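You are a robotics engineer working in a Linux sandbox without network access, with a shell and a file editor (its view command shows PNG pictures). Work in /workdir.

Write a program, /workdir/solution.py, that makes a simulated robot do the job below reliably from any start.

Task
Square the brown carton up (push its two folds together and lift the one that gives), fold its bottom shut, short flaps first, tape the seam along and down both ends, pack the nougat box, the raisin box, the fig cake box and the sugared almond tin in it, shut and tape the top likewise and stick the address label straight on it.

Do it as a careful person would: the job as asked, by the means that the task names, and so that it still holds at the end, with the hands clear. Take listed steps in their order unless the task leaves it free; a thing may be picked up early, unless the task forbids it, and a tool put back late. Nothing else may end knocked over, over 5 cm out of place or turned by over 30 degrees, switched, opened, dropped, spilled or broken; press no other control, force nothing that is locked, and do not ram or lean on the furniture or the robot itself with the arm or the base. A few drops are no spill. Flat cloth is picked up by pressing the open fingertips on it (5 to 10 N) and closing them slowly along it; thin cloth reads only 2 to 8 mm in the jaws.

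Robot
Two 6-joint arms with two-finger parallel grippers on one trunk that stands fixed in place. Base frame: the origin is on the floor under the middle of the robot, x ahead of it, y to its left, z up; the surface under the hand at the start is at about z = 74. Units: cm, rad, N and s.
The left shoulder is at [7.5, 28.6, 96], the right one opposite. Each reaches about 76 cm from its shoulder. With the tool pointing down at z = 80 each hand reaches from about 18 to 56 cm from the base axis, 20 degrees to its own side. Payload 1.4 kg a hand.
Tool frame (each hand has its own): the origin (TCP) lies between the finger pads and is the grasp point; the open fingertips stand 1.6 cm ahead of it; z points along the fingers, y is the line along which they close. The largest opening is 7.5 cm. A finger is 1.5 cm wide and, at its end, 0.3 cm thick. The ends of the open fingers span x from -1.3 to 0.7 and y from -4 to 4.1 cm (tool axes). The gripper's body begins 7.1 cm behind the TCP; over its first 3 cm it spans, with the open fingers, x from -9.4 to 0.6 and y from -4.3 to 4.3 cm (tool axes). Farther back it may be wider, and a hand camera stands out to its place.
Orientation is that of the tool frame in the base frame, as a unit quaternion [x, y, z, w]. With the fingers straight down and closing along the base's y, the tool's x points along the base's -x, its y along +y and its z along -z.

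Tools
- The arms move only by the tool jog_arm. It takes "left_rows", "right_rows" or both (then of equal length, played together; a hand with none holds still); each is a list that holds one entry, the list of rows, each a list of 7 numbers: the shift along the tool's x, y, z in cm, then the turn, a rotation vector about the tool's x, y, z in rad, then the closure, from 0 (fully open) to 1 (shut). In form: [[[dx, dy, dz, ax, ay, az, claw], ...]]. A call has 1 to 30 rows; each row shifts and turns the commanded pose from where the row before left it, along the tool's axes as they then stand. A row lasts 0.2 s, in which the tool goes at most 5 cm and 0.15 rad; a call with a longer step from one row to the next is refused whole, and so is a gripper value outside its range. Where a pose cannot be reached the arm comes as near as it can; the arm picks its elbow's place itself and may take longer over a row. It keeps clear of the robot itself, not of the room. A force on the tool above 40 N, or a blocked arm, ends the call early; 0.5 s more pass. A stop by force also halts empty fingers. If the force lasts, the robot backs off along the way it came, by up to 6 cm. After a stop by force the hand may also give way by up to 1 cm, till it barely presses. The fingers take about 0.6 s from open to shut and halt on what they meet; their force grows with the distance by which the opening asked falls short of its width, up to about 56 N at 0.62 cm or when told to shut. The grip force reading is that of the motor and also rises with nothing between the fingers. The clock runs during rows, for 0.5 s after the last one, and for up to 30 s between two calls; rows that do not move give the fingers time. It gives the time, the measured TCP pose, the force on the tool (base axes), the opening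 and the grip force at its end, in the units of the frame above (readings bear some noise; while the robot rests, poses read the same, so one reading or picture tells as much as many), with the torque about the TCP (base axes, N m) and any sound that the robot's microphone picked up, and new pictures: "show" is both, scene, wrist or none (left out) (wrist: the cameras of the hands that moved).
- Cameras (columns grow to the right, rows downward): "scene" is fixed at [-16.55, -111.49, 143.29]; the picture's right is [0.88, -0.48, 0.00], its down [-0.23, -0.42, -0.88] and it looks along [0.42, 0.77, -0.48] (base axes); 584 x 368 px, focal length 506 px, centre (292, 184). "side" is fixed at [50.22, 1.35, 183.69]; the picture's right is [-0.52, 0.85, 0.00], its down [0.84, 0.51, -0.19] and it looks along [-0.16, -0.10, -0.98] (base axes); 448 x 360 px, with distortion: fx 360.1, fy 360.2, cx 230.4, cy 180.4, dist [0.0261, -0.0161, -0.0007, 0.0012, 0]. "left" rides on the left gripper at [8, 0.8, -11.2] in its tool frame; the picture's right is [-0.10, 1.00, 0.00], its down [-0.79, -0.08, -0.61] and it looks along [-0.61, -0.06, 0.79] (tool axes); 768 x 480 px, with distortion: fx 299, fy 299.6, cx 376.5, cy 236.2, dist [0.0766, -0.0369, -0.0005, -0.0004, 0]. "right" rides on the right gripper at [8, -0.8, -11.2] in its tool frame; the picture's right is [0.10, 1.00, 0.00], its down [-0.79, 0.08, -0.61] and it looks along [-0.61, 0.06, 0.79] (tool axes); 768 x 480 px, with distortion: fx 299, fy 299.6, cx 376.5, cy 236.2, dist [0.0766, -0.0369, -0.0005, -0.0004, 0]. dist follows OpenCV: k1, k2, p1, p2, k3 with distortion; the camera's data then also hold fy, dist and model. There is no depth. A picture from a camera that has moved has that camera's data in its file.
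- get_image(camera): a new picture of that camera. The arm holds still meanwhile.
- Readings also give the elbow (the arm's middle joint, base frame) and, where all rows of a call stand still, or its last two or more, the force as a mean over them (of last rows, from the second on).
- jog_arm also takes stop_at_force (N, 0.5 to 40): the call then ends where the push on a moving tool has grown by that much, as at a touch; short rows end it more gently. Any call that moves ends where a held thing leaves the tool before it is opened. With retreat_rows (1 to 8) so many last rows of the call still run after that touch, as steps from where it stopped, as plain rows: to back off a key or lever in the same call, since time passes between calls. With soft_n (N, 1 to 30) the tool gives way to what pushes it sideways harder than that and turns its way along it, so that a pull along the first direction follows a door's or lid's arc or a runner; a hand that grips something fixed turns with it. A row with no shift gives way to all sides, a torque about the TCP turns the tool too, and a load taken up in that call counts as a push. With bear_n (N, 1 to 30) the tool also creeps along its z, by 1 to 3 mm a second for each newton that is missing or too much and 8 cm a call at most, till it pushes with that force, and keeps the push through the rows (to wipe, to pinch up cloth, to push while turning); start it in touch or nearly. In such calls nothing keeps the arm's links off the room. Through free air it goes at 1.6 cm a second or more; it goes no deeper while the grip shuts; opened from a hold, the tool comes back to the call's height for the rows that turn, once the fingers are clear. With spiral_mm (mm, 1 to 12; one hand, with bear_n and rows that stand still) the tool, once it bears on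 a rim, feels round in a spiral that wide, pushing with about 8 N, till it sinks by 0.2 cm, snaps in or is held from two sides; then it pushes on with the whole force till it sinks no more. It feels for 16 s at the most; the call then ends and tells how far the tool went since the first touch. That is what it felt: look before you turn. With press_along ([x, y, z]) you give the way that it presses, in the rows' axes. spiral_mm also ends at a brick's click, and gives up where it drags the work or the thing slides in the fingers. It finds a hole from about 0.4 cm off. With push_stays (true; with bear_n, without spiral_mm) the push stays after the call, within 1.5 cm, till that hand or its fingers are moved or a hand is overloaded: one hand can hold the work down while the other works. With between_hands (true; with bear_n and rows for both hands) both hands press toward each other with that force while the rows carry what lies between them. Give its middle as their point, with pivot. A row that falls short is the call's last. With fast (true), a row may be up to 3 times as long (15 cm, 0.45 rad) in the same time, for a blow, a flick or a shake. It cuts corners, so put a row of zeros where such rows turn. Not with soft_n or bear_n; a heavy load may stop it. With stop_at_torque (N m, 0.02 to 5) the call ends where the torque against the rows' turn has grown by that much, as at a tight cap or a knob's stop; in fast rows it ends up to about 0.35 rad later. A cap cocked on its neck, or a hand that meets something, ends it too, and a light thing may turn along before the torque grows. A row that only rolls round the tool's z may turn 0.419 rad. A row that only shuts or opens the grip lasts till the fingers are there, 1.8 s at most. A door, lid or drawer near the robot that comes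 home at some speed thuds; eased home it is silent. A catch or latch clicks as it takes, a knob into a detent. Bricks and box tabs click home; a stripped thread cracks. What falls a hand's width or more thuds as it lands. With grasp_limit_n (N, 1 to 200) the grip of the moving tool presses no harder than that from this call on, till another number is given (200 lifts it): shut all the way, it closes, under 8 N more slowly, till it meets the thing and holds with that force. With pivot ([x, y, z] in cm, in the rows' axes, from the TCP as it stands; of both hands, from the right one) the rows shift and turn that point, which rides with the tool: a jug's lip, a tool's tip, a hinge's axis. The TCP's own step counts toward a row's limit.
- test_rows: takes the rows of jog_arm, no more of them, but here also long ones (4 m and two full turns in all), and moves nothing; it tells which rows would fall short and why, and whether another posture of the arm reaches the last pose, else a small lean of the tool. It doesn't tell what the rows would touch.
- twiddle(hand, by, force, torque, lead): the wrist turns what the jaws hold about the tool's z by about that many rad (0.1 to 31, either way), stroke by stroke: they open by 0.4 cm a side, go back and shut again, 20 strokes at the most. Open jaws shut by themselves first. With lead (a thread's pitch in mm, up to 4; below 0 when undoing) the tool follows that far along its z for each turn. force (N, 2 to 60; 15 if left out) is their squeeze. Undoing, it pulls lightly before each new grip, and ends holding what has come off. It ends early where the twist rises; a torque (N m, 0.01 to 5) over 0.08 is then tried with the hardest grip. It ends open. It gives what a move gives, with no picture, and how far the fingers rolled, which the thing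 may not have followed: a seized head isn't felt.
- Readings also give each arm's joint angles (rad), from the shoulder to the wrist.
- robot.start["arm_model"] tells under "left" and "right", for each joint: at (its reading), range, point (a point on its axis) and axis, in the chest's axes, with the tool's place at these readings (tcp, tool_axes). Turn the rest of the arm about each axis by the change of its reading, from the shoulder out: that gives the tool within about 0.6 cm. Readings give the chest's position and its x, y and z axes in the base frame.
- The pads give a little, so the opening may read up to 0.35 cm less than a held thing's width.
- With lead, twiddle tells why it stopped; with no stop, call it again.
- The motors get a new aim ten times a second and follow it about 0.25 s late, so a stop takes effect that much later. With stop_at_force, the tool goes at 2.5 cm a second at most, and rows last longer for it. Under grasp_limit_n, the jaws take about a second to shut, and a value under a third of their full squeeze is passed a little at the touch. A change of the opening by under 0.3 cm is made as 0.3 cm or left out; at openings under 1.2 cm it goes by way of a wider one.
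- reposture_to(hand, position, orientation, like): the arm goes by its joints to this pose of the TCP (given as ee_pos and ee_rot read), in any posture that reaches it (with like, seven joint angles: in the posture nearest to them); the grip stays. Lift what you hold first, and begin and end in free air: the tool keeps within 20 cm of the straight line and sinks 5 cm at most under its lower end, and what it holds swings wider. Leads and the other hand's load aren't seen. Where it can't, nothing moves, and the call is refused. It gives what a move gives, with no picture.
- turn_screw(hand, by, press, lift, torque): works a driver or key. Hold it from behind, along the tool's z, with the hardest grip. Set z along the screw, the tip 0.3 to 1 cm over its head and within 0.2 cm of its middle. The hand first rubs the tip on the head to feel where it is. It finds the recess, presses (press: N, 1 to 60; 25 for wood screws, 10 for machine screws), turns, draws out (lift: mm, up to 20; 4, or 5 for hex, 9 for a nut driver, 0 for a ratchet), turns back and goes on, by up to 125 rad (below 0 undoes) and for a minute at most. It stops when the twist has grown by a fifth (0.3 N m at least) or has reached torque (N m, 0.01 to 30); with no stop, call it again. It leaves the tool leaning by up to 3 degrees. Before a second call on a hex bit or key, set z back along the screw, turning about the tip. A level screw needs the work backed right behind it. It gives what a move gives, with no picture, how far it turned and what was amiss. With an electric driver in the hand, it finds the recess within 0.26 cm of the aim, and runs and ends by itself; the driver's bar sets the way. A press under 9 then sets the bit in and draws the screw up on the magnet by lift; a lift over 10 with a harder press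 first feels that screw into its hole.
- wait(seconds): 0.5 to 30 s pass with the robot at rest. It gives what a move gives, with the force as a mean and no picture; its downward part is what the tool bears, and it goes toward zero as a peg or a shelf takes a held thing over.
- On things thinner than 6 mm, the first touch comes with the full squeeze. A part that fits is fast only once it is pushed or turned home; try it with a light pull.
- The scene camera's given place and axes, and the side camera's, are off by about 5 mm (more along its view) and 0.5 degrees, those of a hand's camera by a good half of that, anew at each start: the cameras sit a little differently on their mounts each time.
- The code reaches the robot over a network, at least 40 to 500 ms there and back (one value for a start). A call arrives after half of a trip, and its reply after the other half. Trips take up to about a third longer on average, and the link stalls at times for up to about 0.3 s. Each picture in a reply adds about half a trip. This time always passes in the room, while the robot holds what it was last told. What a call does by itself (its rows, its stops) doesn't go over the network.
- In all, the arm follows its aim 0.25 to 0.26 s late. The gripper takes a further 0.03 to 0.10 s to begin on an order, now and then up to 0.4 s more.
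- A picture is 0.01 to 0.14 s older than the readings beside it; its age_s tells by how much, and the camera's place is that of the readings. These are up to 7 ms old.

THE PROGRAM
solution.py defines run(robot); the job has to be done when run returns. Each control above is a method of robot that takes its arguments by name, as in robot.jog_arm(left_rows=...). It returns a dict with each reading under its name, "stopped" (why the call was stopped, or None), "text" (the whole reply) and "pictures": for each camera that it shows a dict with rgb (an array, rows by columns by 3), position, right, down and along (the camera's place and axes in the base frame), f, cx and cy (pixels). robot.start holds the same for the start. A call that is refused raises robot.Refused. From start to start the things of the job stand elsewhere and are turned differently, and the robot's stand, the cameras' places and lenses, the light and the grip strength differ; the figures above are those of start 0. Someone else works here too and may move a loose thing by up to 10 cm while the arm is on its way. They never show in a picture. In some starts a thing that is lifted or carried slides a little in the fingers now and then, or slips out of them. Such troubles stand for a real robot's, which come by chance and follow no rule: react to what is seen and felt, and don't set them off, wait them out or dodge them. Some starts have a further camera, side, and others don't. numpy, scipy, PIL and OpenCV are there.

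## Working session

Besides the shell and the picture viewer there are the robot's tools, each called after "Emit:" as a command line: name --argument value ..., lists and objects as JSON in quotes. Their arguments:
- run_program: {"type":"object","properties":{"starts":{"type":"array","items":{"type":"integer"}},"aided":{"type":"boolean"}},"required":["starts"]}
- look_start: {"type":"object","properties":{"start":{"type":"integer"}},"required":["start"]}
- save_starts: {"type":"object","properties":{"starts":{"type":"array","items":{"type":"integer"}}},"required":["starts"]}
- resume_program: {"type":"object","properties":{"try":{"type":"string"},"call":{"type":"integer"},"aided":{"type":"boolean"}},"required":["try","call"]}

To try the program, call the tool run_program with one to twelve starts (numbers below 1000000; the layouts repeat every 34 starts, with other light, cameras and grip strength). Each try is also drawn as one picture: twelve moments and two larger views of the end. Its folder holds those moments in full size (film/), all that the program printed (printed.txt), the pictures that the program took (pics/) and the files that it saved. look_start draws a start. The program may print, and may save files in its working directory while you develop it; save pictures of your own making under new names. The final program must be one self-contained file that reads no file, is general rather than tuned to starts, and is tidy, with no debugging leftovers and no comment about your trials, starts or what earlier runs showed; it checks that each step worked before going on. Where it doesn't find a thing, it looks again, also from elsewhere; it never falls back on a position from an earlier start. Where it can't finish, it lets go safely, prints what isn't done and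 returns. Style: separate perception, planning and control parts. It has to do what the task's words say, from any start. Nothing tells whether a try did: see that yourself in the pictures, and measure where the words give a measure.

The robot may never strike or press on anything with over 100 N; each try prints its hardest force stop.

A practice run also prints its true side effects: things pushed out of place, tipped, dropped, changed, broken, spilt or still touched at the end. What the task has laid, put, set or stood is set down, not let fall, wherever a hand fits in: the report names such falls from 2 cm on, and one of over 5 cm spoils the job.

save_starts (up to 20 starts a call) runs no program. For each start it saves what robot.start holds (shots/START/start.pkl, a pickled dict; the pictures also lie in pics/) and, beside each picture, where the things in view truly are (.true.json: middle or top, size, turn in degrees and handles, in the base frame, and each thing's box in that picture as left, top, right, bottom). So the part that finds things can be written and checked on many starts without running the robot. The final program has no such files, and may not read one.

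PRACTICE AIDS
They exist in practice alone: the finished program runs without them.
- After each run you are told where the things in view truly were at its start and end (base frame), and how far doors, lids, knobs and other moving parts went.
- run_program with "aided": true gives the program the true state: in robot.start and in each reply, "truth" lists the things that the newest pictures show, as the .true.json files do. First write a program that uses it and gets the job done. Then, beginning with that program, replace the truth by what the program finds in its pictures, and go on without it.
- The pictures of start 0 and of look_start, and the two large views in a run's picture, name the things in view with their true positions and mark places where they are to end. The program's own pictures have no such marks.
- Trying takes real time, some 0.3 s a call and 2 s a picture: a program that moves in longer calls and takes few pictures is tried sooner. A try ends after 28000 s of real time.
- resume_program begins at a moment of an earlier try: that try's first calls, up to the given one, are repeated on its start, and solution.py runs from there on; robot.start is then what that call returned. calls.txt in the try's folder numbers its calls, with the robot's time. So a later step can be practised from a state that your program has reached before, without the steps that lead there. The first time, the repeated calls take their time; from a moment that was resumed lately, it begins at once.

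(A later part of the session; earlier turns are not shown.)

```bash
cd /workdir; cat src/e_world.py src/c_shapes.py
```

```text
# ======================================================================================================================
# Perception: where the things are, and how far the hands and cameras are from their readings
# ======================================================================================================================
class Belief:
    """Named groups of numbers with their means and their joint covariance."""

    def __init__(self):
        self.mean, self.cov, self.slots = np.zeros(0), np.zeros((0, 0)), {}

    def __getitem__(self, name):
        return self.mean[self.slots[name]]

    def set(self, name, mean, spread):
        """Forgets what was known of the group and begins anew."""
        if name not in self.slots or len(self.slots[name]) != len(mean):
            self.slots[name] = np.arange(len(mean)) + len(self.mean)
            self.mean, self.cov = np.pad(self.mean, (0, len(mean))), np.pad(self.cov, (0, len(mean)))
        at = self.slots[name]
        self.mean[at], self.cov[at], self.cov[:, at] = mean, 0, 0
        self.loosen(name, spread)

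    def loosen(self, name, spread):
        self.cov[self.slots[name], self.slots[name]] += np.square(spread)

    def spread(self, name):
        return np.sqrt(np.diag(self.cov)[self.slots[name]])

    def rows(self, name, slope=None):
        """The rows that give the group, or a linear function of it, from all the numbers."""
        rows = np.eye(len(self.mean))[self.slots[name]]
        return rows if slope is None else slope @ rows

    def revise(self, rows, before, change, after):
        """A function of the numbers (plus noise) had the covariance before; it has now shifted and has that after."""
        gain = np.linalg.solve(before, rows @ self.cov).T
        self.mean, self.cov = self.mean + gain @ change, self.cov + gain @ (after - before) @ gain.T


def hand_slope(hand, read):
    """Shift and turn of the tool for a unit of each flaw: six joints' zeros, the arm's foot shifted and tilted."""
    axes, origins, _ = joint_axes(hand, solve_arm(hand, read)[0])
    axes, origins = np.r_[axes, [X, Y]], np.r_[origins, origins[:1], origins[:1]]
    return np.r_[np.c_[np.cross(axes, read.p - origins).T, np.eye(3)], np.c_[axes.T, np.zeros((3, 3))]]


class World:
    """The things on the table, each a shape with some unknown numbers (x, y and yaw first), and the robot's flaws."""
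    WOBBLE = vec(0.2, 0.2, 0.2, 0.007, 0.007, 0.007)
    SLIDE = vec(0.5, 0.08, 0.5, 0.012, 0.06, 0.012)

    def __init__(self):
        self.belief, self.shapes, self.held, self.casts = Belief(), {}, {}, {}
        self.floor = TABLE + FEEDER_HEIGHT + 1
        for name in ('scene', 'side'):
            self.belief.set(name, np.zeros(6), [0.6] * 3 + [0.009] * 3)
        for hand, side in zip(HANDS, (1, -1)):
            self.belief.set(hand + ' camera', np.zeros(6), [0.25] * 3 + [0.005] * 3)
            self.belief.set(hand, np.zeros(11), (0.015, 0.015, 0.015, 0.05, 0.04, 0.05, 0.012, 0.012, 1.3, 1.3, 1.3))
            for x, y, tilt in ((35, 25, 0), (45, 0, 30)):
                rows = self.belief.rows(hand, hand_slope(hand, Pose((x, y * side, 85), down(-20 * side, tilt)))[:3])
                before, noise = rows @ self.belief.cov @ rows.T, 0.7 ** 2 * np.eye(3)
                self.belief.revise(rows, before, np.zeros(3), before @ np.linalg.solve(before + noise, noise))

    def tool(self, hand, read):
        """Where the tool is when it reads so."""
        return read.nudged(hand_slope(hand, read) @ self.belief[hand])

    def reading(self, hand, pose):
        """What the tool reads when it is there."""
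        read = pose
        for _ in range(2):
            read = pose.nudged(-hand_slope(hand, read) @ self.belief[hand])
        return read

    def camera(self, view):
        """The camera's pose, the rows that give its shift and turn from the flaws, and its spread beyond that."""
        if view.name not in HANDS:
            return view.pose.nudged(self.belief[view.name]), self.belief.rows(view.name), self.WOBBLE / 8
        hand, tool = view.name, self.tool(view.name, view.tool)
        pose = tool @ (view.tool.inv() @ view.pose).nudged(self.belief[hand + ' camera'])
        carry = np.eye(6)
        carry[:3, 3:] = np.cross(np.eye(3), pose.p - tool.p).T
        rows = self.belief.rows(hand, carry @ hand_slope(hand, view.tool))
        return pose, rows + self.belief.rows(hand + ' camera', np.kron(np.eye(2), tool.R)), self.WOBBLE

    def put(self, name, shape, numbers, spread):
        self.shapes[name] = shape
        self.held.pop(name, None)
        self.belief.set(name, numbers, spread)

    def expect(self, name, place=None, spread=0.6, shape=None, rest=None):
        """The thing has come to about that place, or may have shifted; it may have another shape and further numbers."""
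        place = place or self.place(name)
        rest = self.rest(name) if rest is None else rest
        turn = 1.0 if name == TIN else 3 * spread
        self.put(name, shape or self.shapes[name], (*place.p[:2], place.yaw, *rest), (spread, spread, turn, *np.full(len(rest), 3.0)))

    def bent(self, flaps, spread=10.0):
        """The standing carton's flaps (number: angle) have been bent."""
        for flap, angle in flaps.items():
            at = self.belief.slots['carton'][4 + flap]
            self.belief.mean[at], self.belief.cov[at, at] = angle, self.belief.cov[at, at] + spread ** 2

    def guess(self, name):
        """The arguments of expect that bring the thing back, loosely, to what is now believed of it."""
        return self.place(name), 1.5, self.shapes[name], self.rest(name).copy()

    def take(self, name, hand, grip):
        """The thing rides on a tool, whose pose from it is the grip; its numbers are now how it has slid, in tool axes."""
        self.held[name] = hand, grip
        self.belief.set(name, np.zeros(6), self.SLIDE / 2)

    def remove(self, name):
        self.shapes.pop(name, None)
        self.held.pop(name, None)

    def place(self, name, numbers=None):
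        """The thing's pose on the table or, if it is held, from the tool."""
        numbers = self.belief[name] if numbers is None else numbers
        return Pose().nudged(numbers) @ self.held[name][1].inv() if name in self.held else on_table(*numbers[:3])

    def rest(self, name, numbers=None):
        """The thing's numbers beyond its place: for the carton its shear and, if it stands, its flaps' angles."""
        return (self.belief[name] if numbers is None else numbers)[6 if name in self.held else 3:]

    def blocks_of(self, name, numbers=None):
        return self.shapes[name](self.place(name, numbers), *self.rest(name, numbers))

    def blocks(self, *save):
        """The blocks of all that stands on the table, save the named things."""
        return [block for name in self.shapes if name not in (*save, *self.held, 'table') for block in self.blocks_of(name)]

    def balance(self, view):
        """Takes the camera's colour cast from what the view shows of the table."""
        cast = self.casts.get(view.name, np.zeros(3))
        points = np.stack(np.meshgrid(np.arange(30, 70, 1.5), np.arange(-60, 42, 1.5), TABLE), -1).reshape(-1, 3)
        uv = view.project(points, self.camera(view)[0])
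        tints = pick(view.tint, uv[view.inside(uv) & ~view.hidden(uv, 999)]) - TABLE_TINT
        for width in (0.2, 0.08):
            bare = (abs((tints - cast)[:, :2].sum(1)) < width) & (tints[:, 2] > -0.5)
            if bare.sum() > 150:
                cast = np.median(tints[bare], 0)
        view.cast = self.casts[view.name] = cast

    def fit(self, views, names):
        """Fits the named things and the cameras to the views; gives the fit, which learn() takes over."""
        poses, camera_rows, wobbles = zip(*map(self.camera, views))
        cuts = np.cumsum([len(self.belief[name]) for name in names] + [6] * len(views))
        rows = np.vstack([self.belief.rows(name) for name in names] + list(camera_rows))
        mean = np.concatenate([self.belief[name] for name in names] + [np.zeros(6 * len(views))])
        cov = rows @ self.belief.cov @ rows.T + np.diag(np.concatenate([np.full(cuts[len(names) - 1], 0.002), *wobbles]) ** 2)
        rest = [Block(b.pose, 2 * b.half, None, b.form) for b in self.blocks(*names)]
        mounts = {v.name: (i, poses[i].inv() @ self.tool(v.name, v.tool)) for i, v in enumerate(views) if v.name in HANDS}
        built = {}

        def scene(numbers):
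            groups = np.split(numbers, cuts[:-1])
            cameras, blocks = [p.nudged(v) for p, v in zip(poses, groups[len(names):])], []
            for name, group in zip(names, groups):
                key = (name, *group)
                if key not in built:
                    built[key] = self.blocks_of(name, group)
                if name in self.held:
                    i, mount = mounts[self.held[name][0]]
                    blocks += [block.moved(cameras[i] @ mount) for block in built[key]]
                else:
                    blocks += built[key]
            return blocks + rest, cameras

        fit = Fit(views, scene, mean, cov)
        fit.owners = np.array([name for name in names for _ in self.blocks_of(name)])
        fit.numbers = dict(zip(names, np.split(fit.mean, cuts)))
        fit.revision = rows, cov, fit.mean - mean, fit.cov
        return fit

    def learn(self, fit):
        self.belief.revise(*fit.revision)

    def spare(self, points):
        """How far the points lie within the table's near and left edges."""
        return ((self.place('table').inv() @ points)[..., :2] * (1, -1)).min(-1)

    def places(self, name):
        """The places, a centimetre apart, where the thing may be."""
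        grid = np.stack(np.meshgrid(np.arange(14.0, 92), np.arange(-85.0, 70), TABLE + 1), -1).reshape(-1, 3)
        if name == 'table':
            return grid[(grid[:, 0] < 45) & (grid[:, 1] > 20), :2]
        if 'table' in self.shapes:
            grid = grid[self.spare(grid) > 0]
        for block in self.blocks(name):
            grid = grid[block.distance(grid) > 1]
        return grid[:, :2]

    def update(self, views, name, guesses=()):
        """Fits a thing as expected, or as in one of the guesses (arguments of expect), and farther off if it does not
        show well so; what the hands that look hold is fitted with it. Gives the fit if the thing shows."""
        held = [thing for thing, (hand, _) in self.held.items() if hand in [view.name for view in views]]
        for thing in held:
            self.belief.loosen(thing, self.SLIDE)
        before, tries = (self.belief, self.shapes[name]), []
        shifts = [reach * vec(*cos_sin(way), 0) for reach, count in ((0, 1), (4.5, 5), (9, 9)) for way in np.arange(count) * 360 / count]
        for shift in (None, *shifts):
            for guess in guesses or [None]:
                self.belief, self.shapes[name] = copy.deepcopy(before[0]), before[1]
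                if guess:
                    self.expect(name, *guess)
                if shift is not None:
                    self.belief.mean[self.belief.slots[name][:3]] += shift
                    self.belief.loosen(name, np.r_[2, 2, 7 * (name != TIN), np.full(len(self.rest(name)), 6)])
                fit = self.fit(views, [name, *held])
                amount, share = fit.support(name)
                tries.append((amount * share * (1 if shift is not None else 1.15), share, fit, self.belief, self.shapes[name]))
            _, share, fit, self.belief, self.shapes[name] = max(tries, key=lambda tried: tried[0])
            if share > (0.6 if shift is None else 0.5):
                break
        if not fit.shows(name):
            self.belief, self.shapes[name] = before
            return None
        self.learn(fit)
        return fit

    def colour(self, views, paint, points):
        """The share of the points, over the views that show them, that have the colour; None if too few show."""
        shares = []
        for view in views:
            pose = self.camera(view)[0]
            uv = view.project(points, pose)
            distance = norm(points - pose.p)
            clear = np.min([block.entry(pose.p, points) for block in self.blocks()], 0) > 1 - 0.6 / distance
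            shares += list(pick(view.paint(paint), uv)[view.inside(uv) & ~view.hidden(uv, distance) & clear])
        return float(np.mean(shares)) if len(shares) > len(points) / 5 else None

    def find(self, views, name):
        """Looks for a thing all over the table; True if it is there."""
        shape, likeness, yaws, twins = LOOKS[name]
        spread = (1.5, 1.5, 1.0 if len(yaws) == 1 else 6.0)
        tries = []
        for numbers in search(views, [self.camera(view)[0] for view in views], likeness(on_table(0, 0)), self.places(name), yaws):
            for twin in twins:
                self.put(name, shape, numbers + (0, 0, twin), spread)
                tries.append((self.fit(views, [name]), numbers + (0, 0, twin)))
        tries = [(fit, numbers) for fit, numbers in tries if fit.shows(name)]
        self.shapes.pop(name, None)
        if tries:
            fit, numbers = max(tries, key=lambda tried: tried[0].score * tried[0].support(name)[1])
            self.put(name, shape, numbers, spread)
            self.learn(fit)
        return bool(tries)


def flat_likeness(middle):
    return [Block(middle @ Pose(Z * 0.5), (24.4, 37.2, 1), 'brown')]


def tin_likeness(foot):
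    size = GOODS[TIN][0]
    return [Block(foot @ Pose(Z * size[2] / 2), size, 'gold', DRUM)]


# For each thing: its shape, the likeness that is searched for, the yaws to try, and turns that leave the likeness alike.
LOOKS = {
    'carton': (lying_carton, flat_likeness, range(-90, 90, 6), (0, 180)),
    'table': (table_blocks, table_blocks, [0], [0]),
    'gun': (gun_blocks, gun_blocks, range(-180, 180, 10), [0]),
    'poster': (poster_blocks, poster_blocks, range(-24, 25, 6), [0]),
    'feeder': (feeder_blocks, feeder_blocks, range(-60, 61, 12), [0]),
    **{name: (partial(goods_blocks, name), partial(goods_blocks, name), range(-90, 90, 12), [0]) for name in GOODS},
    TIN: (partial(goods_blocks, TIN), tin_likeness, [0], [0]),
}


# ======================================================================================================================
# The things' shapes
# ======================================================================================================================
LENGTH, WIDTH, HEIGHT, FLAP, BOARD = 22.0, 15.0, 9.6, 7.5, 0.35
HINGE_DROP = 0.4
TIN = 'sugared almond tin'
GOODS = {'nougat box': ((13.0, 5.2, 2.4), 'red'), 'fig cake box': ((8.0, 5.0, 3.0), 'green'),
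         'raisin box': ((8.5, 5.0, 3.6), 'purple'), TIN: ((5.2, 5.2, 5.8), 'tin')}
LABEL, FEEDER_HEIGHT = (11.4, 7.6), 7.5
BOTTOM_UP, TOP_UP = 17.15, 9.95
LONG_WALL, SHORT_WALL = (WIDTH + BOARD) / 2, (LENGTH + BOARD) / 2
GUN_ROLLER, HANDLE_Y, HANDLE_WIDTH = Pose((10.1, -5.7, 2.9)), 3.05, 2.2


def carton_blocks(middle, shear=0.0, upper=(0, 0, 0, 0), lower=(0, 0, 0, 0)):
    """Walls and flaps about the carton's middle (x along it); flaps at +x, +y, -x and -y, their angles inward."""
    c, s = cos_sin(shear)
    blocks = []
    for i in range(4):
        long = i % 2
        spine = Pose(vec(-s, c, 0) * WIDTH / 2, rot(Z, 90)) if long else Pose(X * LENGTH / 2, rot(Z, shear))
        wall = middle.spun(180 * (i // 2)) @ spine @ Pose(X * BOARD / 2)
        span, height = (LENGTH, HEIGHT) if long else (WIDTH, HEIGHT - 2 * HINGE_DROP)
        blocks.append(Block(wall, (BOARD, span, height), 'brown'))
        for side, angles in ((1, upper), (-1, lower)):
            hinge = wall @ Pose(Z * side * height / 2, rot(Y, -side * angles[i]))
            blocks.append(Block(hinge @ Pose(Z * side * FLAP / 2), (BOARD, span - (0 if long else 1.0), FLAP), 'brown'))
    return blocks


def lying_carton(place, shear=88.0):
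    """The carton on a long wall, x along its folds; the place is the middle of the flat one."""
    c, s = cos_sin(shear)
    return carton_blocks(place @ Pose((0, (WIDTH - WIDTH * s) / 2, BOARD + WIDTH * c / 2), np.array([Z, X, Y])), shear)


def standing_carton(hinge, place, shear, *flaps):
    """The carton with its upper flaps' hinges at that height: on its open top flaps, or on its shut bottom."""
    return carton_blocks(place @ Pose(Z * (hinge - HEIGHT / 2)), shear, flaps, [90 * (hinge == TOP_UP)] * 4)


def toppled_carton(place):
    """The carton on a short wall, with its shut bottom toward +x."""
    return carton_blocks(place @ Pose(Z * (SHORT_WALL + BOARD / 2), rot(Y, -90)), lower=[90] * 4)


def goods_blocks(name, foot):
    size, paint = GOODS[name]
    return [Block(foot @ Pose(Z * size[2] / 2), size, paint, DRUM if paint == 'tin' else BOX)]


def label_blocks(height, foot):
    return [Block(foot @ Pose(Z * height), (*LABEL, 0.02), 'white')]


def feeder_blocks(foot):
    """The feeder with its label, from the table under the label's middle; the label comes out along -x."""
    return [*label_blocks(FEEDER_HEIGHT, foot), Block(foot @ Pose((2.95, 0, 3.8)), (10.9, 11.7, 7.1), 'dark')]


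def gun_blocks(foot):
    """The tape gun, from the table under its reel: x from the handle to the roller, y to the blade's side."""
    reel, roller = foot @ Pose(Z * GUN_ROLLER.p[2]), foot @ GUN_ROLLER
    return [Block(reel, (10.4, 10.4, 4.8), 'reel', DRUM), Block(reel @ Pose(Z * 2.5), (7.15, 7.15, 0.3), 'red', DRUM),
            Block(roller @ Pose((-22.4, HANDLE_Y, 0)), (12.8, 1.95, 2.75), 'red'), Block(roller @ Pose((-0.6, 0.8, 0)), (3.6, 4.2, 5.4))]


def table_blocks(corner):
    """The table's top from its near left corner on, with covers on its far and right sides, which are not looked for."""
    return [Block(corner @ Pose((22, -52, -0.2)), (44, 104, 0.4), 'wood'),
            Block(corner @ Pose((44, -52, -0.2)), (2, 106, 0.9)), Block(corner @ Pose((22, -104, -0.2)), (46, 2, 0.9))]


def poster_blocks(foot):
    """The instruction board, from the middle of its lower edge."""
    return [Block(foot @ Pose(R=rot(Y, -60.8)) @ Pose((15.1, 0, -0.1)), (30.2, 42.3, 0.3), 'paper')]
```

```bash
cd /workdir; sed -n '/^class Fit/,$p' src/d_vision.py; cat src/f_room.py
```

```text
class Fit:
    """The unknowns of a scene that best explain the edges in some views, with their covariance and the evidence."""

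    def __init__(self, views, scene, mean, cov, starts=48):
        """scene(unknowns) gives the blocks and the pose of each view's camera; mean and cov are what is known before."""
        root, random = np.linalg.cholesky(cov), np.random.default_rng(0)
        state, steps, n = np.zeros(len(mean)), 0.02 * np.sqrt(np.diag(cov)), len(mean)
        for widest, count in ((2.6, starts), (0.8, starts // 4), (0.1, 1)):
            scenes = [scene(mean + root @ state + change) for change in np.r_[[np.zeros(n)], np.diag(steps)]]
            self.edges = [Edges(view, [(blocks, poses[i]) for blocks, poses in scenes], root / steps[:, None], widest)
                          for i, view in enumerate(views)]
            guesses = random.normal(size=(count, n)) * widest / 2.6 * np.linspace(0, 1.4, count)[:, None]
            for blur in widest * vec(0.2, 0.14, 0.09, 0.06, 0.035, 0.02, 0.01, 0, 0):
                information, pull, scores = self.terms(guesses, blur)
                guesses = np.linalg.solve(information, (pull - state)[..., None])[..., 0]
            information, _, scores = self.terms(guesses, 0)
            scores -= 0.5 * norm(guesses + state) ** 2
            best = scores.argmax()
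            state = state + guesses[best]
        self.mean, self.score, self.surprise = mean + root @ state, scores[best], abs(state).max()
        self.cov = root @ np.linalg.inv(np.eye(n) + (information[best] - np.eye(n)) / 4) @ root.T
        self.found = [e.matches(guesses[best][None], 1.5 * e.noise)[1][0] for e in self.edges]

    def terms(self, guesses, blur):
        """The normal equations and the score of each guess, with the edges matched within a window that wide."""
        count, n = guesses.shape
        information, pull, scores = np.tile(np.eye(n), (count, 1, 1)), np.zeros((count, n)), np.zeros(count)
        for e in self.edges:
            window = np.hypot(e.noise, blur * norm(e.slope))
            offsets, fit = e.matches(guesses, window)
            weight = fit * e.weight / window ** 2
            information += (e.slope.T * weight[:, None]) @ e.slope
            pull += (weight * offsets) @ e.slope
            scores += fit @ e.weight
        return information, pull, scores

    def support(self, name=None):
        """How much of the thing's outer outline was found, and what share that is of what should show."""
        weights = [e.weight * e.outer * (name is None or self.owners[e.owner] == name) for e in self.edges]
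        found = sum(w @ f for w, f in zip(weights, self.found))
        return found, found / max(sum(w.sum() for w in weights), 1e-6)

    def shows(self, name):
        amount, share = self.support(name)
        return amount > 5 and share > 0.42


def search(views, poses, blocks, places, yaws, count=4):
    """Unlike poses (x, y, yaw) at which the tops of the blocks, given about the origin, best suit the colours seen."""
    probes = []
    for block in (block for block in blocks if block.paint):
        lid = Block(block.pose @ Pose(Z * block.half[2]), (*2 * block.half[:2], 0.02), block.paint, block.form)
        rim = np.array([np.mean(piece, 0) for piece, _ in Outline.pieces(lid, lid.pose @ (500 * Z))])
        rim = rim[::math.ceil(len(rim) / (16 + len(rim) / 4))]
        outward = unit((rim / lid.half) ** (9 if block.form is BOX else 1) * (1, 1, 0))
        probes.append((block.paint, lid.pose @ np.stack([rim - outward * min(1.5, lid.half[:2].min()), rim + outward * 1.8], 1)))
    places = np.c_[places, np.zeros(len(places))]
    middle = probes[0][1].mean((0, 1))
    if norm(middle[:2]) < 3:
        ring = [places + middle + d for d in (0, 1.5 * X, -1.5 * X, 1.5 * Y, -1.5 * Y)]
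        seen = [pick(view.paint(probes[0][0]), uv) * view.inside(uv)
                for view, pose in zip(views, poses) for uv in (view.project(points, pose) for points in ring)]
        places = places[np.argsort(-np.sum(seen, 0))[:int(150 + 3 * np.prod(blocks[0].half[:2]))]]
    total, shown = np.zeros((2, len(yaws), len(places)))
    for i, yaw in enumerate(yaws):
        for paint, pairs in probes:
            points = places[:, None, None] + pairs @ rot(Z, yaw).T
            for view, pose in zip(views, poses):
                uv = view.project(points, pose)
                visible = (view.inside(uv) & ~view.hidden(uv, norm(points - pose.p))).all(-1)
                total[i] += (pick(view.paint(paint), uv) @ (1, -1) * visible).sum(1)
                shown[i] += visible.sum(1)
    scores, found = total / (shown + sum(len(pairs) for _, pairs in probes)), []
    while len(found) < count and scores.max() > (0.5 * found[0][0] if found else 0.05):
        i, j = np.unravel_index(scores.argmax(), scores.shape)
        found.append((scores[i, j], vec(*places[j, :2], yaws[i])))
        scores[np.ix_(abs(wrap(np.array(yaws) - yaws[i])) < 21, norm(places - places[j]) < 4)] = 0
    return [numbers for _, numbers in found]


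# ======================================================================================================================
# Planning: room to move
# ======================================================================================================================
TRUNK = Block(Pose((-3, 0, 60)), (36, 82, 54))


def other(hand):
    return HANDS[hand == 'left']


def tip_at(point, R, own=TIP):
    """The tool pose with that orientation which has the fingertips, or another point of its own, at the point."""
    return Pose(np.asarray(point, float) - R @ own, R)


class Push(Pose):
    """A tool pose at which the tool is to exert a force (base axes) at a point of its own."""

    def __init__(self, pose, force=(0, 0, 0), own=TIP):
        super().__init__(pose.p, pose.R)
        self.force, self.own = np.array(force, float), np.array(own, float)


def strain(hand, pose):
    """How far the soft joints must be led past the pose for its push, short of where the arm would count as blocked."""
    if not isinstance(pose, Push):
        return np.zeros(6)
    axes, origins, _ = joint_axes(hand, solve_arm(hand, pose)[0])
    levers = np.cross(axes, pose @ pose.own - origins)
    lead = levers @ pose.force / JOINT_STIFFNESS
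    return lead * min(1.0, 9.8 / max(norm(lead @ levers), 1e-6))


def arms_apart(left, right):
    """The room that the robot's own guard sees between its arms, for pairs of postures."""
    own = np.array([(-0.4, 0, -1, 1.0), (-3.6, 0, -5.6, 2.6), (-3.5, 0, -10.5, 4.6)])
    (a, r), (b, _) = arm_balls('left', left, own), arm_balls('right', right, own)
    r = r + (0, 0, 0, 0.5, 0.7, 0.8, 0, 0, 0)
    return (norm(a[:, :, None] - b[:, None]) - r[:, None] - r).min((1, 2))


def distances(blocks, points):
    """From the points to each block, along a new last axis."""
    R, p, half = (np.array(column) for column in zip(*((b.pose.R, b.pose.p, b.half) for b in blocks)))
    drum = np.array([b.form is DRUM for b in blocks])
    local = (points @ np.hstack(R)).reshape(*points.shape[:-1], -1, 3) - np.einsum('ki,kij->kj', p, R)
    d = abs(local) - half
    d[..., drum, :2] = (norm(local[..., drum, :2]) - half[drum, 0])[..., None] * (1, 0) - (0, 99)
    return norm(np.maximum(d, 0)) + np.minimum(d.max(-1), 0)


class Room:
    """The room of an arm, and of the balls that ride on its tool; postures are joint angles as they read."""

    def __init__(self, world, hand, own, blocks=(), balls=None):
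        flaws = world.belief[hand]
        self.hand, self.own, self.blocks, self.others = hand, own, list(blocks), balls
        self.zeros, self.floor = flaws[:6], world.floor
        self.foot = Pose(ARM_BASE[hand] + flaws[8:], from_rotvec((*flaws[6:8], 0))) @ Pose(-ARM_BASE[hand])

    def posture(self, pose):
        """The posture for a tool pose, and its least margin to a joint's end or to full stretch once it pushes."""
        q, stretch = solve_arm(self.hand, self.foot.inv() @ pose)
        led = q - self.zeros + strain(self.hand, pose)
        return q - self.zeros, min((led - JOINT_LOW).min(), (JOINT_HIGH - led).min(), stretch)

    def balls(self, q):
        centres, radii = arm_balls(self.hand, q + self.zeros, self.own)
        return self.foot @ centres, radii

    def trunk_gaps(self, q):
        """For each posture: the room to the trunk and to the arm's own shoulder."""
        centres, radii = arm_balls(self.hand, q, hand_balls(0))
        trunk = TRUNK.distance(centres) - radii - 1.0
        trunk[:, 0] -= 4.4
        return np.c_[trunk.min(1), (norm(centres - ARM_BASE[self.hand]) - radii - 8)[:, :-4].min(1)]

    def gaps(self, q):
        """For each posture: the room to the trunk, the shoulder, the table, each block and the other balls."""
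        centres, radii = self.balls(q)
        d = [centres[..., 2:] - self.floor]
        if self.blocks:
            d.append(distances(self.blocks, centres))
        if self.others is not None:
            d.append((norm(centres[:, :, None] - self.others[0]) - self.others[1]).min(-1, keepdims=True) - 2.0)
        return np.c_[self.trunk_gaps(q), (np.concatenate(d, -1) - radii[:, None]).min(1)]

    def route(self, start, goal, spare):
        """Postures from start to goal that keep the spare room, save near ends that have less; None if none are found."""
        ends = np.array([start, goal])
        spare = np.r_[np.minimum(spare, (1.0, 1.0, 3.0)), np.full(self.gaps(ends).shape[1] - 3, spare)]
        slack = np.minimum(self.gaps(ends) - 0.3, spare)
        weight = vec(40, 40, 30, 22, 18, 12)
        length = lambda a, b: norm((a - b) * weight)

        def advance(a, b):
            q = np.linspace(a, b, int(length(a, b) / 1.2) + 2)
            need = np.minimum(spare, (slack + 0.2 * length(q[:, None], ends)[..., None]).min(1))
            hit = np.flatnonzero((self.gaps(q) < need).any(1))
            return q[max(hit[0] - 2, 0)] if len(hit) else b

        if advance(start, goal) is goal:
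            return [start, goal]
        random, trees = np.random.default_rng(1), [[[start]], [[goal]]]
        nearest = lambda tree, q: tree[length(np.array([branch[-1] for branch in tree]), q).argmin()]
        lifted = [solve_arm(self.hand, tool_pose(self.hand, q).shifted(Z * z))[0] for z in (4, 8, 13) for q in (goal, start)]
        for i in range(700):
            a, b = trees if i % 2 else trees[::-1]
            q = a[random.integers(len(a))][-1] + random.normal(size=6) / weight * random.choice([2, 5, 12])
            q = np.clip(lifted[i] if i < len(lifted) else q, JOINT_LOW + vec(1, 1, 5, 1, 1, 1) * 0.1, JOINT_HIGH - 0.1)
            branch = nearest(a, q)
            q = advance(branch[-1], q)
            if length(q, branch[-1]) > 1:
                a.append(branch + [q])
                branch = nearest(b, q)
                met = advance(branch[-1], q)
                if met is q:
                    path = a[-1] + branch[::-1]
                    return shortened(path if i % 2 else path[::-1], lambda p, q: advance(p, q) is q, random)
                if length(met, branch[-1]) > 2:
                    b.append(branch + [met])
        return None

    def paced(self, path):
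        """Tool readings, a row apart, along a path of postures; slower at its ends and where there is little room."""
        q = np.concatenate([np.linspace(a, b, 24, endpoint=False) for a, b in zip(path, path[1:])] + [path[-1:]])
        poses = [tool_pose(self.hand, angles) for angles in q]
        steps = np.c_[[a.gap(b) for a, b in zip(poses, poses[1:])], abs(np.diff(q, axis=0)).max(1)] / (4, 0.135, 0.16)
        cost = np.r_[0, np.cumsum(steps.max(1) / np.clip(self.gaps(q[1:])[:, 2:].min(1) / 6, 0.35, 1) + 1e-9)]
        marks = np.cumsum(np.r_[0.5, np.ones(max(math.ceil(cost[-1]) - 1, 0)), 0.5])
        at = marks / marks[-1] * cost[-1]
        return [tool_pose(self.hand, angles) for angles in np.array([np.interp(at, cost, joint) for joint in q.T]).T]


def shortened(path, free, random):
    for _ in range(50):
        i, j = np.sort(random.uniform(0, len(path) - 1, 2))
        a, b = (path[int(t)] + (path[int(t) + 1] - path[int(t)]) * (t % 1) for t in (i, j))
        if int(j) > int(i) and free(a, b):
            path = path[:int(i) + 1] + [a, b] + path[int(j) + 1:]
    return path
```

```bash
cd /workdir; cat dev/x_job.py; cat tools/sub.py; cat tools/plan1.py | head -40; cat tools/bg.sh
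```

```text
STOP = None
REPLAN = 0
PATIENCE = 1
TROUBLES = [0]
_back_off = Skill.back_off
def _dback(self):
    TROUBLES[0] += 1
    say('RETRY after', str(sys.exc_info()[1]))
    if TROUBLES[0] > PATIENCE: raise SystemError('out of patience')
    return _back_off(self)
Skill.back_off = _dback
def run(robot):
    job = Job(robot); _truths(robot.start)
    since = restore(job)
    if since and REPLAN:
        S = job.taping.schedule
        for hinge, x, sequel in ((BOTTOM_UP, 45, Toppling.starting), (TOP_UP, 47, Labelling))[int(since) > 8:]:
            S.seal[hinge] = Sealing(on_table(x, -12, 0), hinge=hinge, sequel=sequel); tune(job.world, [S.seal[hinge]], vec(5, 6, 10))
    try:
        for i, (words, action) in enumerate(job.steps()):
            if since and i < int(since): continue
            if i == STOP: break
            mark(job, str(i)); say('>>', words)
            action()
        else:
            print('Done.')
    except Exception as e:
        say('END', i, words, repr(e)[:200], ' '.join('%s:%d' % (f.name, f.lineno) for f in traceback.extract_tb(e.__traceback__)[-5:]), loud=True)
    mark(job, 'end' if i != STOP else str(i))
def sub(path, *pairs):
    path='/workdir/'+path; s=open(path).read()
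    for a,b in pairs:
        assert s.count(a)==1,(path,a,s.count(a)); s=s.replace(a,b)
    open(path,'w').write(s)
def cut(path,a,b,new):
    """replace from the start of a up to (not including) b; b None: to the end"""
    path='/workdir/'+path; s=open(path).read(); assert s.count(a)==1,(a,s.count(a)); i=s.index(a); j=len(s) if b is None else s.index(b,i+1)
    open(path,'w').write(s[:i]+new+s[j:])
exec(open('/workdir/tools/vis.py').read())
def show(p): return '%2.0f %3.0f %3.0f'%(*p.place.p[:2],p.place.yaw)
def why(W,p):
    """stance, hand and kind of the worst lack"""
    out=[]
    for i,st in enumerate(p.stances()):
        q=copy.copy(p); q.stances=lambda: [st]; q.footprints=lambda: []
        w=Plan.wants(q,W); names=[h[0]+k for h in HANDS if h in st for k in ('J','T','P','O','F')]+['apart']
        if w.max()>1.5: out.append('%d%s%.0f'%(i,names[w.argmax()],w.max()))
    q=copy.copy(p); q.stances=lambda: []
    w=Plan.wants(q,W)
    if w.size and w.max()>1.5: out.append(('edge' if w.argmax()%2 else 'thing')+':%.0f'%w.max())
    return ','.join(out)
if __name__=='__main__':
  for s in eval(sys.argv[1]):
    W=oracle(s); t0=time.time(); line='%2d'%s
    if 'g' in sys.argv[2]: W.belief.set('gun',(60,-150,0),(1,1,1))
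    def go(tag,plans,lee):
        global line
        w=tune(W,plans,vec(*lee)); 
        if tag in sys.argv[2]:
            line+=' |%s %s w%.1f %s'%(tag,show(plans[0]),w,';'.join(why(W,p) for p in plans))
            if 'v' in sys.argv[2]: line+=' '+' '.join('%s=%.0f'%(k,getattr(p,k)) for p in plans for k in p.FREE)
        return plans[0]
    sq=go('S',[Squaring(on_table(49.5,-9,0))],(8,10,12))
    if 'A' in sys.argv[2]: go('A',[Upending(on_table(41.5,-3.5,64),start=sq.fold@Pose((5.6,11,0))),Tucking(hinge=BOTTOM_UP)],(5,5,8))
    if 'B' in sys.argv[2] or 'T' in sys.argv[2]: b=go('B',[Sealing(on_table(46,-11,0),hinge=BOTTOM_UP,sequel=lambda p:Toppling(start=p))],(5,6,10))
    if 'T' in sys.argv[2]: t=go('T',[Toppling(on_table(47.3,-4,0),start=b.pushed.place@Pose(X))],(5,6,10)); go('R',[Righting(on_table(44,-4,10),start=t.place)],(5,6,10))
    if 'P' in sys.argv[2]: go('P',[Packing(on_table(40,-2.5,55))],(6,8,12))
    if 'a' in sys.argv[2]: go('a',[Tucking(on_table(41.5,-3.5,64),hinge=TOP_UP)],(5,5,8))
    if 'b' in sys.argv[2]: go('b',[Sealing(on_table(47,-12,0),hinge=TOP_UP,sequel=Labelling)],(5,6,10))
    print(line,'%.0fs'%(time.time()-t0),flush=True)
#!/bin/bash
# background dry run on a frozen copy: bg.sh "range(34)"
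rm -rf /tmp/src_dry; cp -r /workdir/src /tmp/src_dry; sed 's#/workdir/tools/vis.py#/tmp/vis_dry.py#' /workdir/tools/dry.py > /tmp/dry.py; sed 's#/workdir/src/#/tmp/src_dry/#' /workdir/tools/vis.py > /tmp/vis_dry.py
(nice python3 /tmp/dry.py "$1" > /tmp/dry1.txt 2>&1 &)
```

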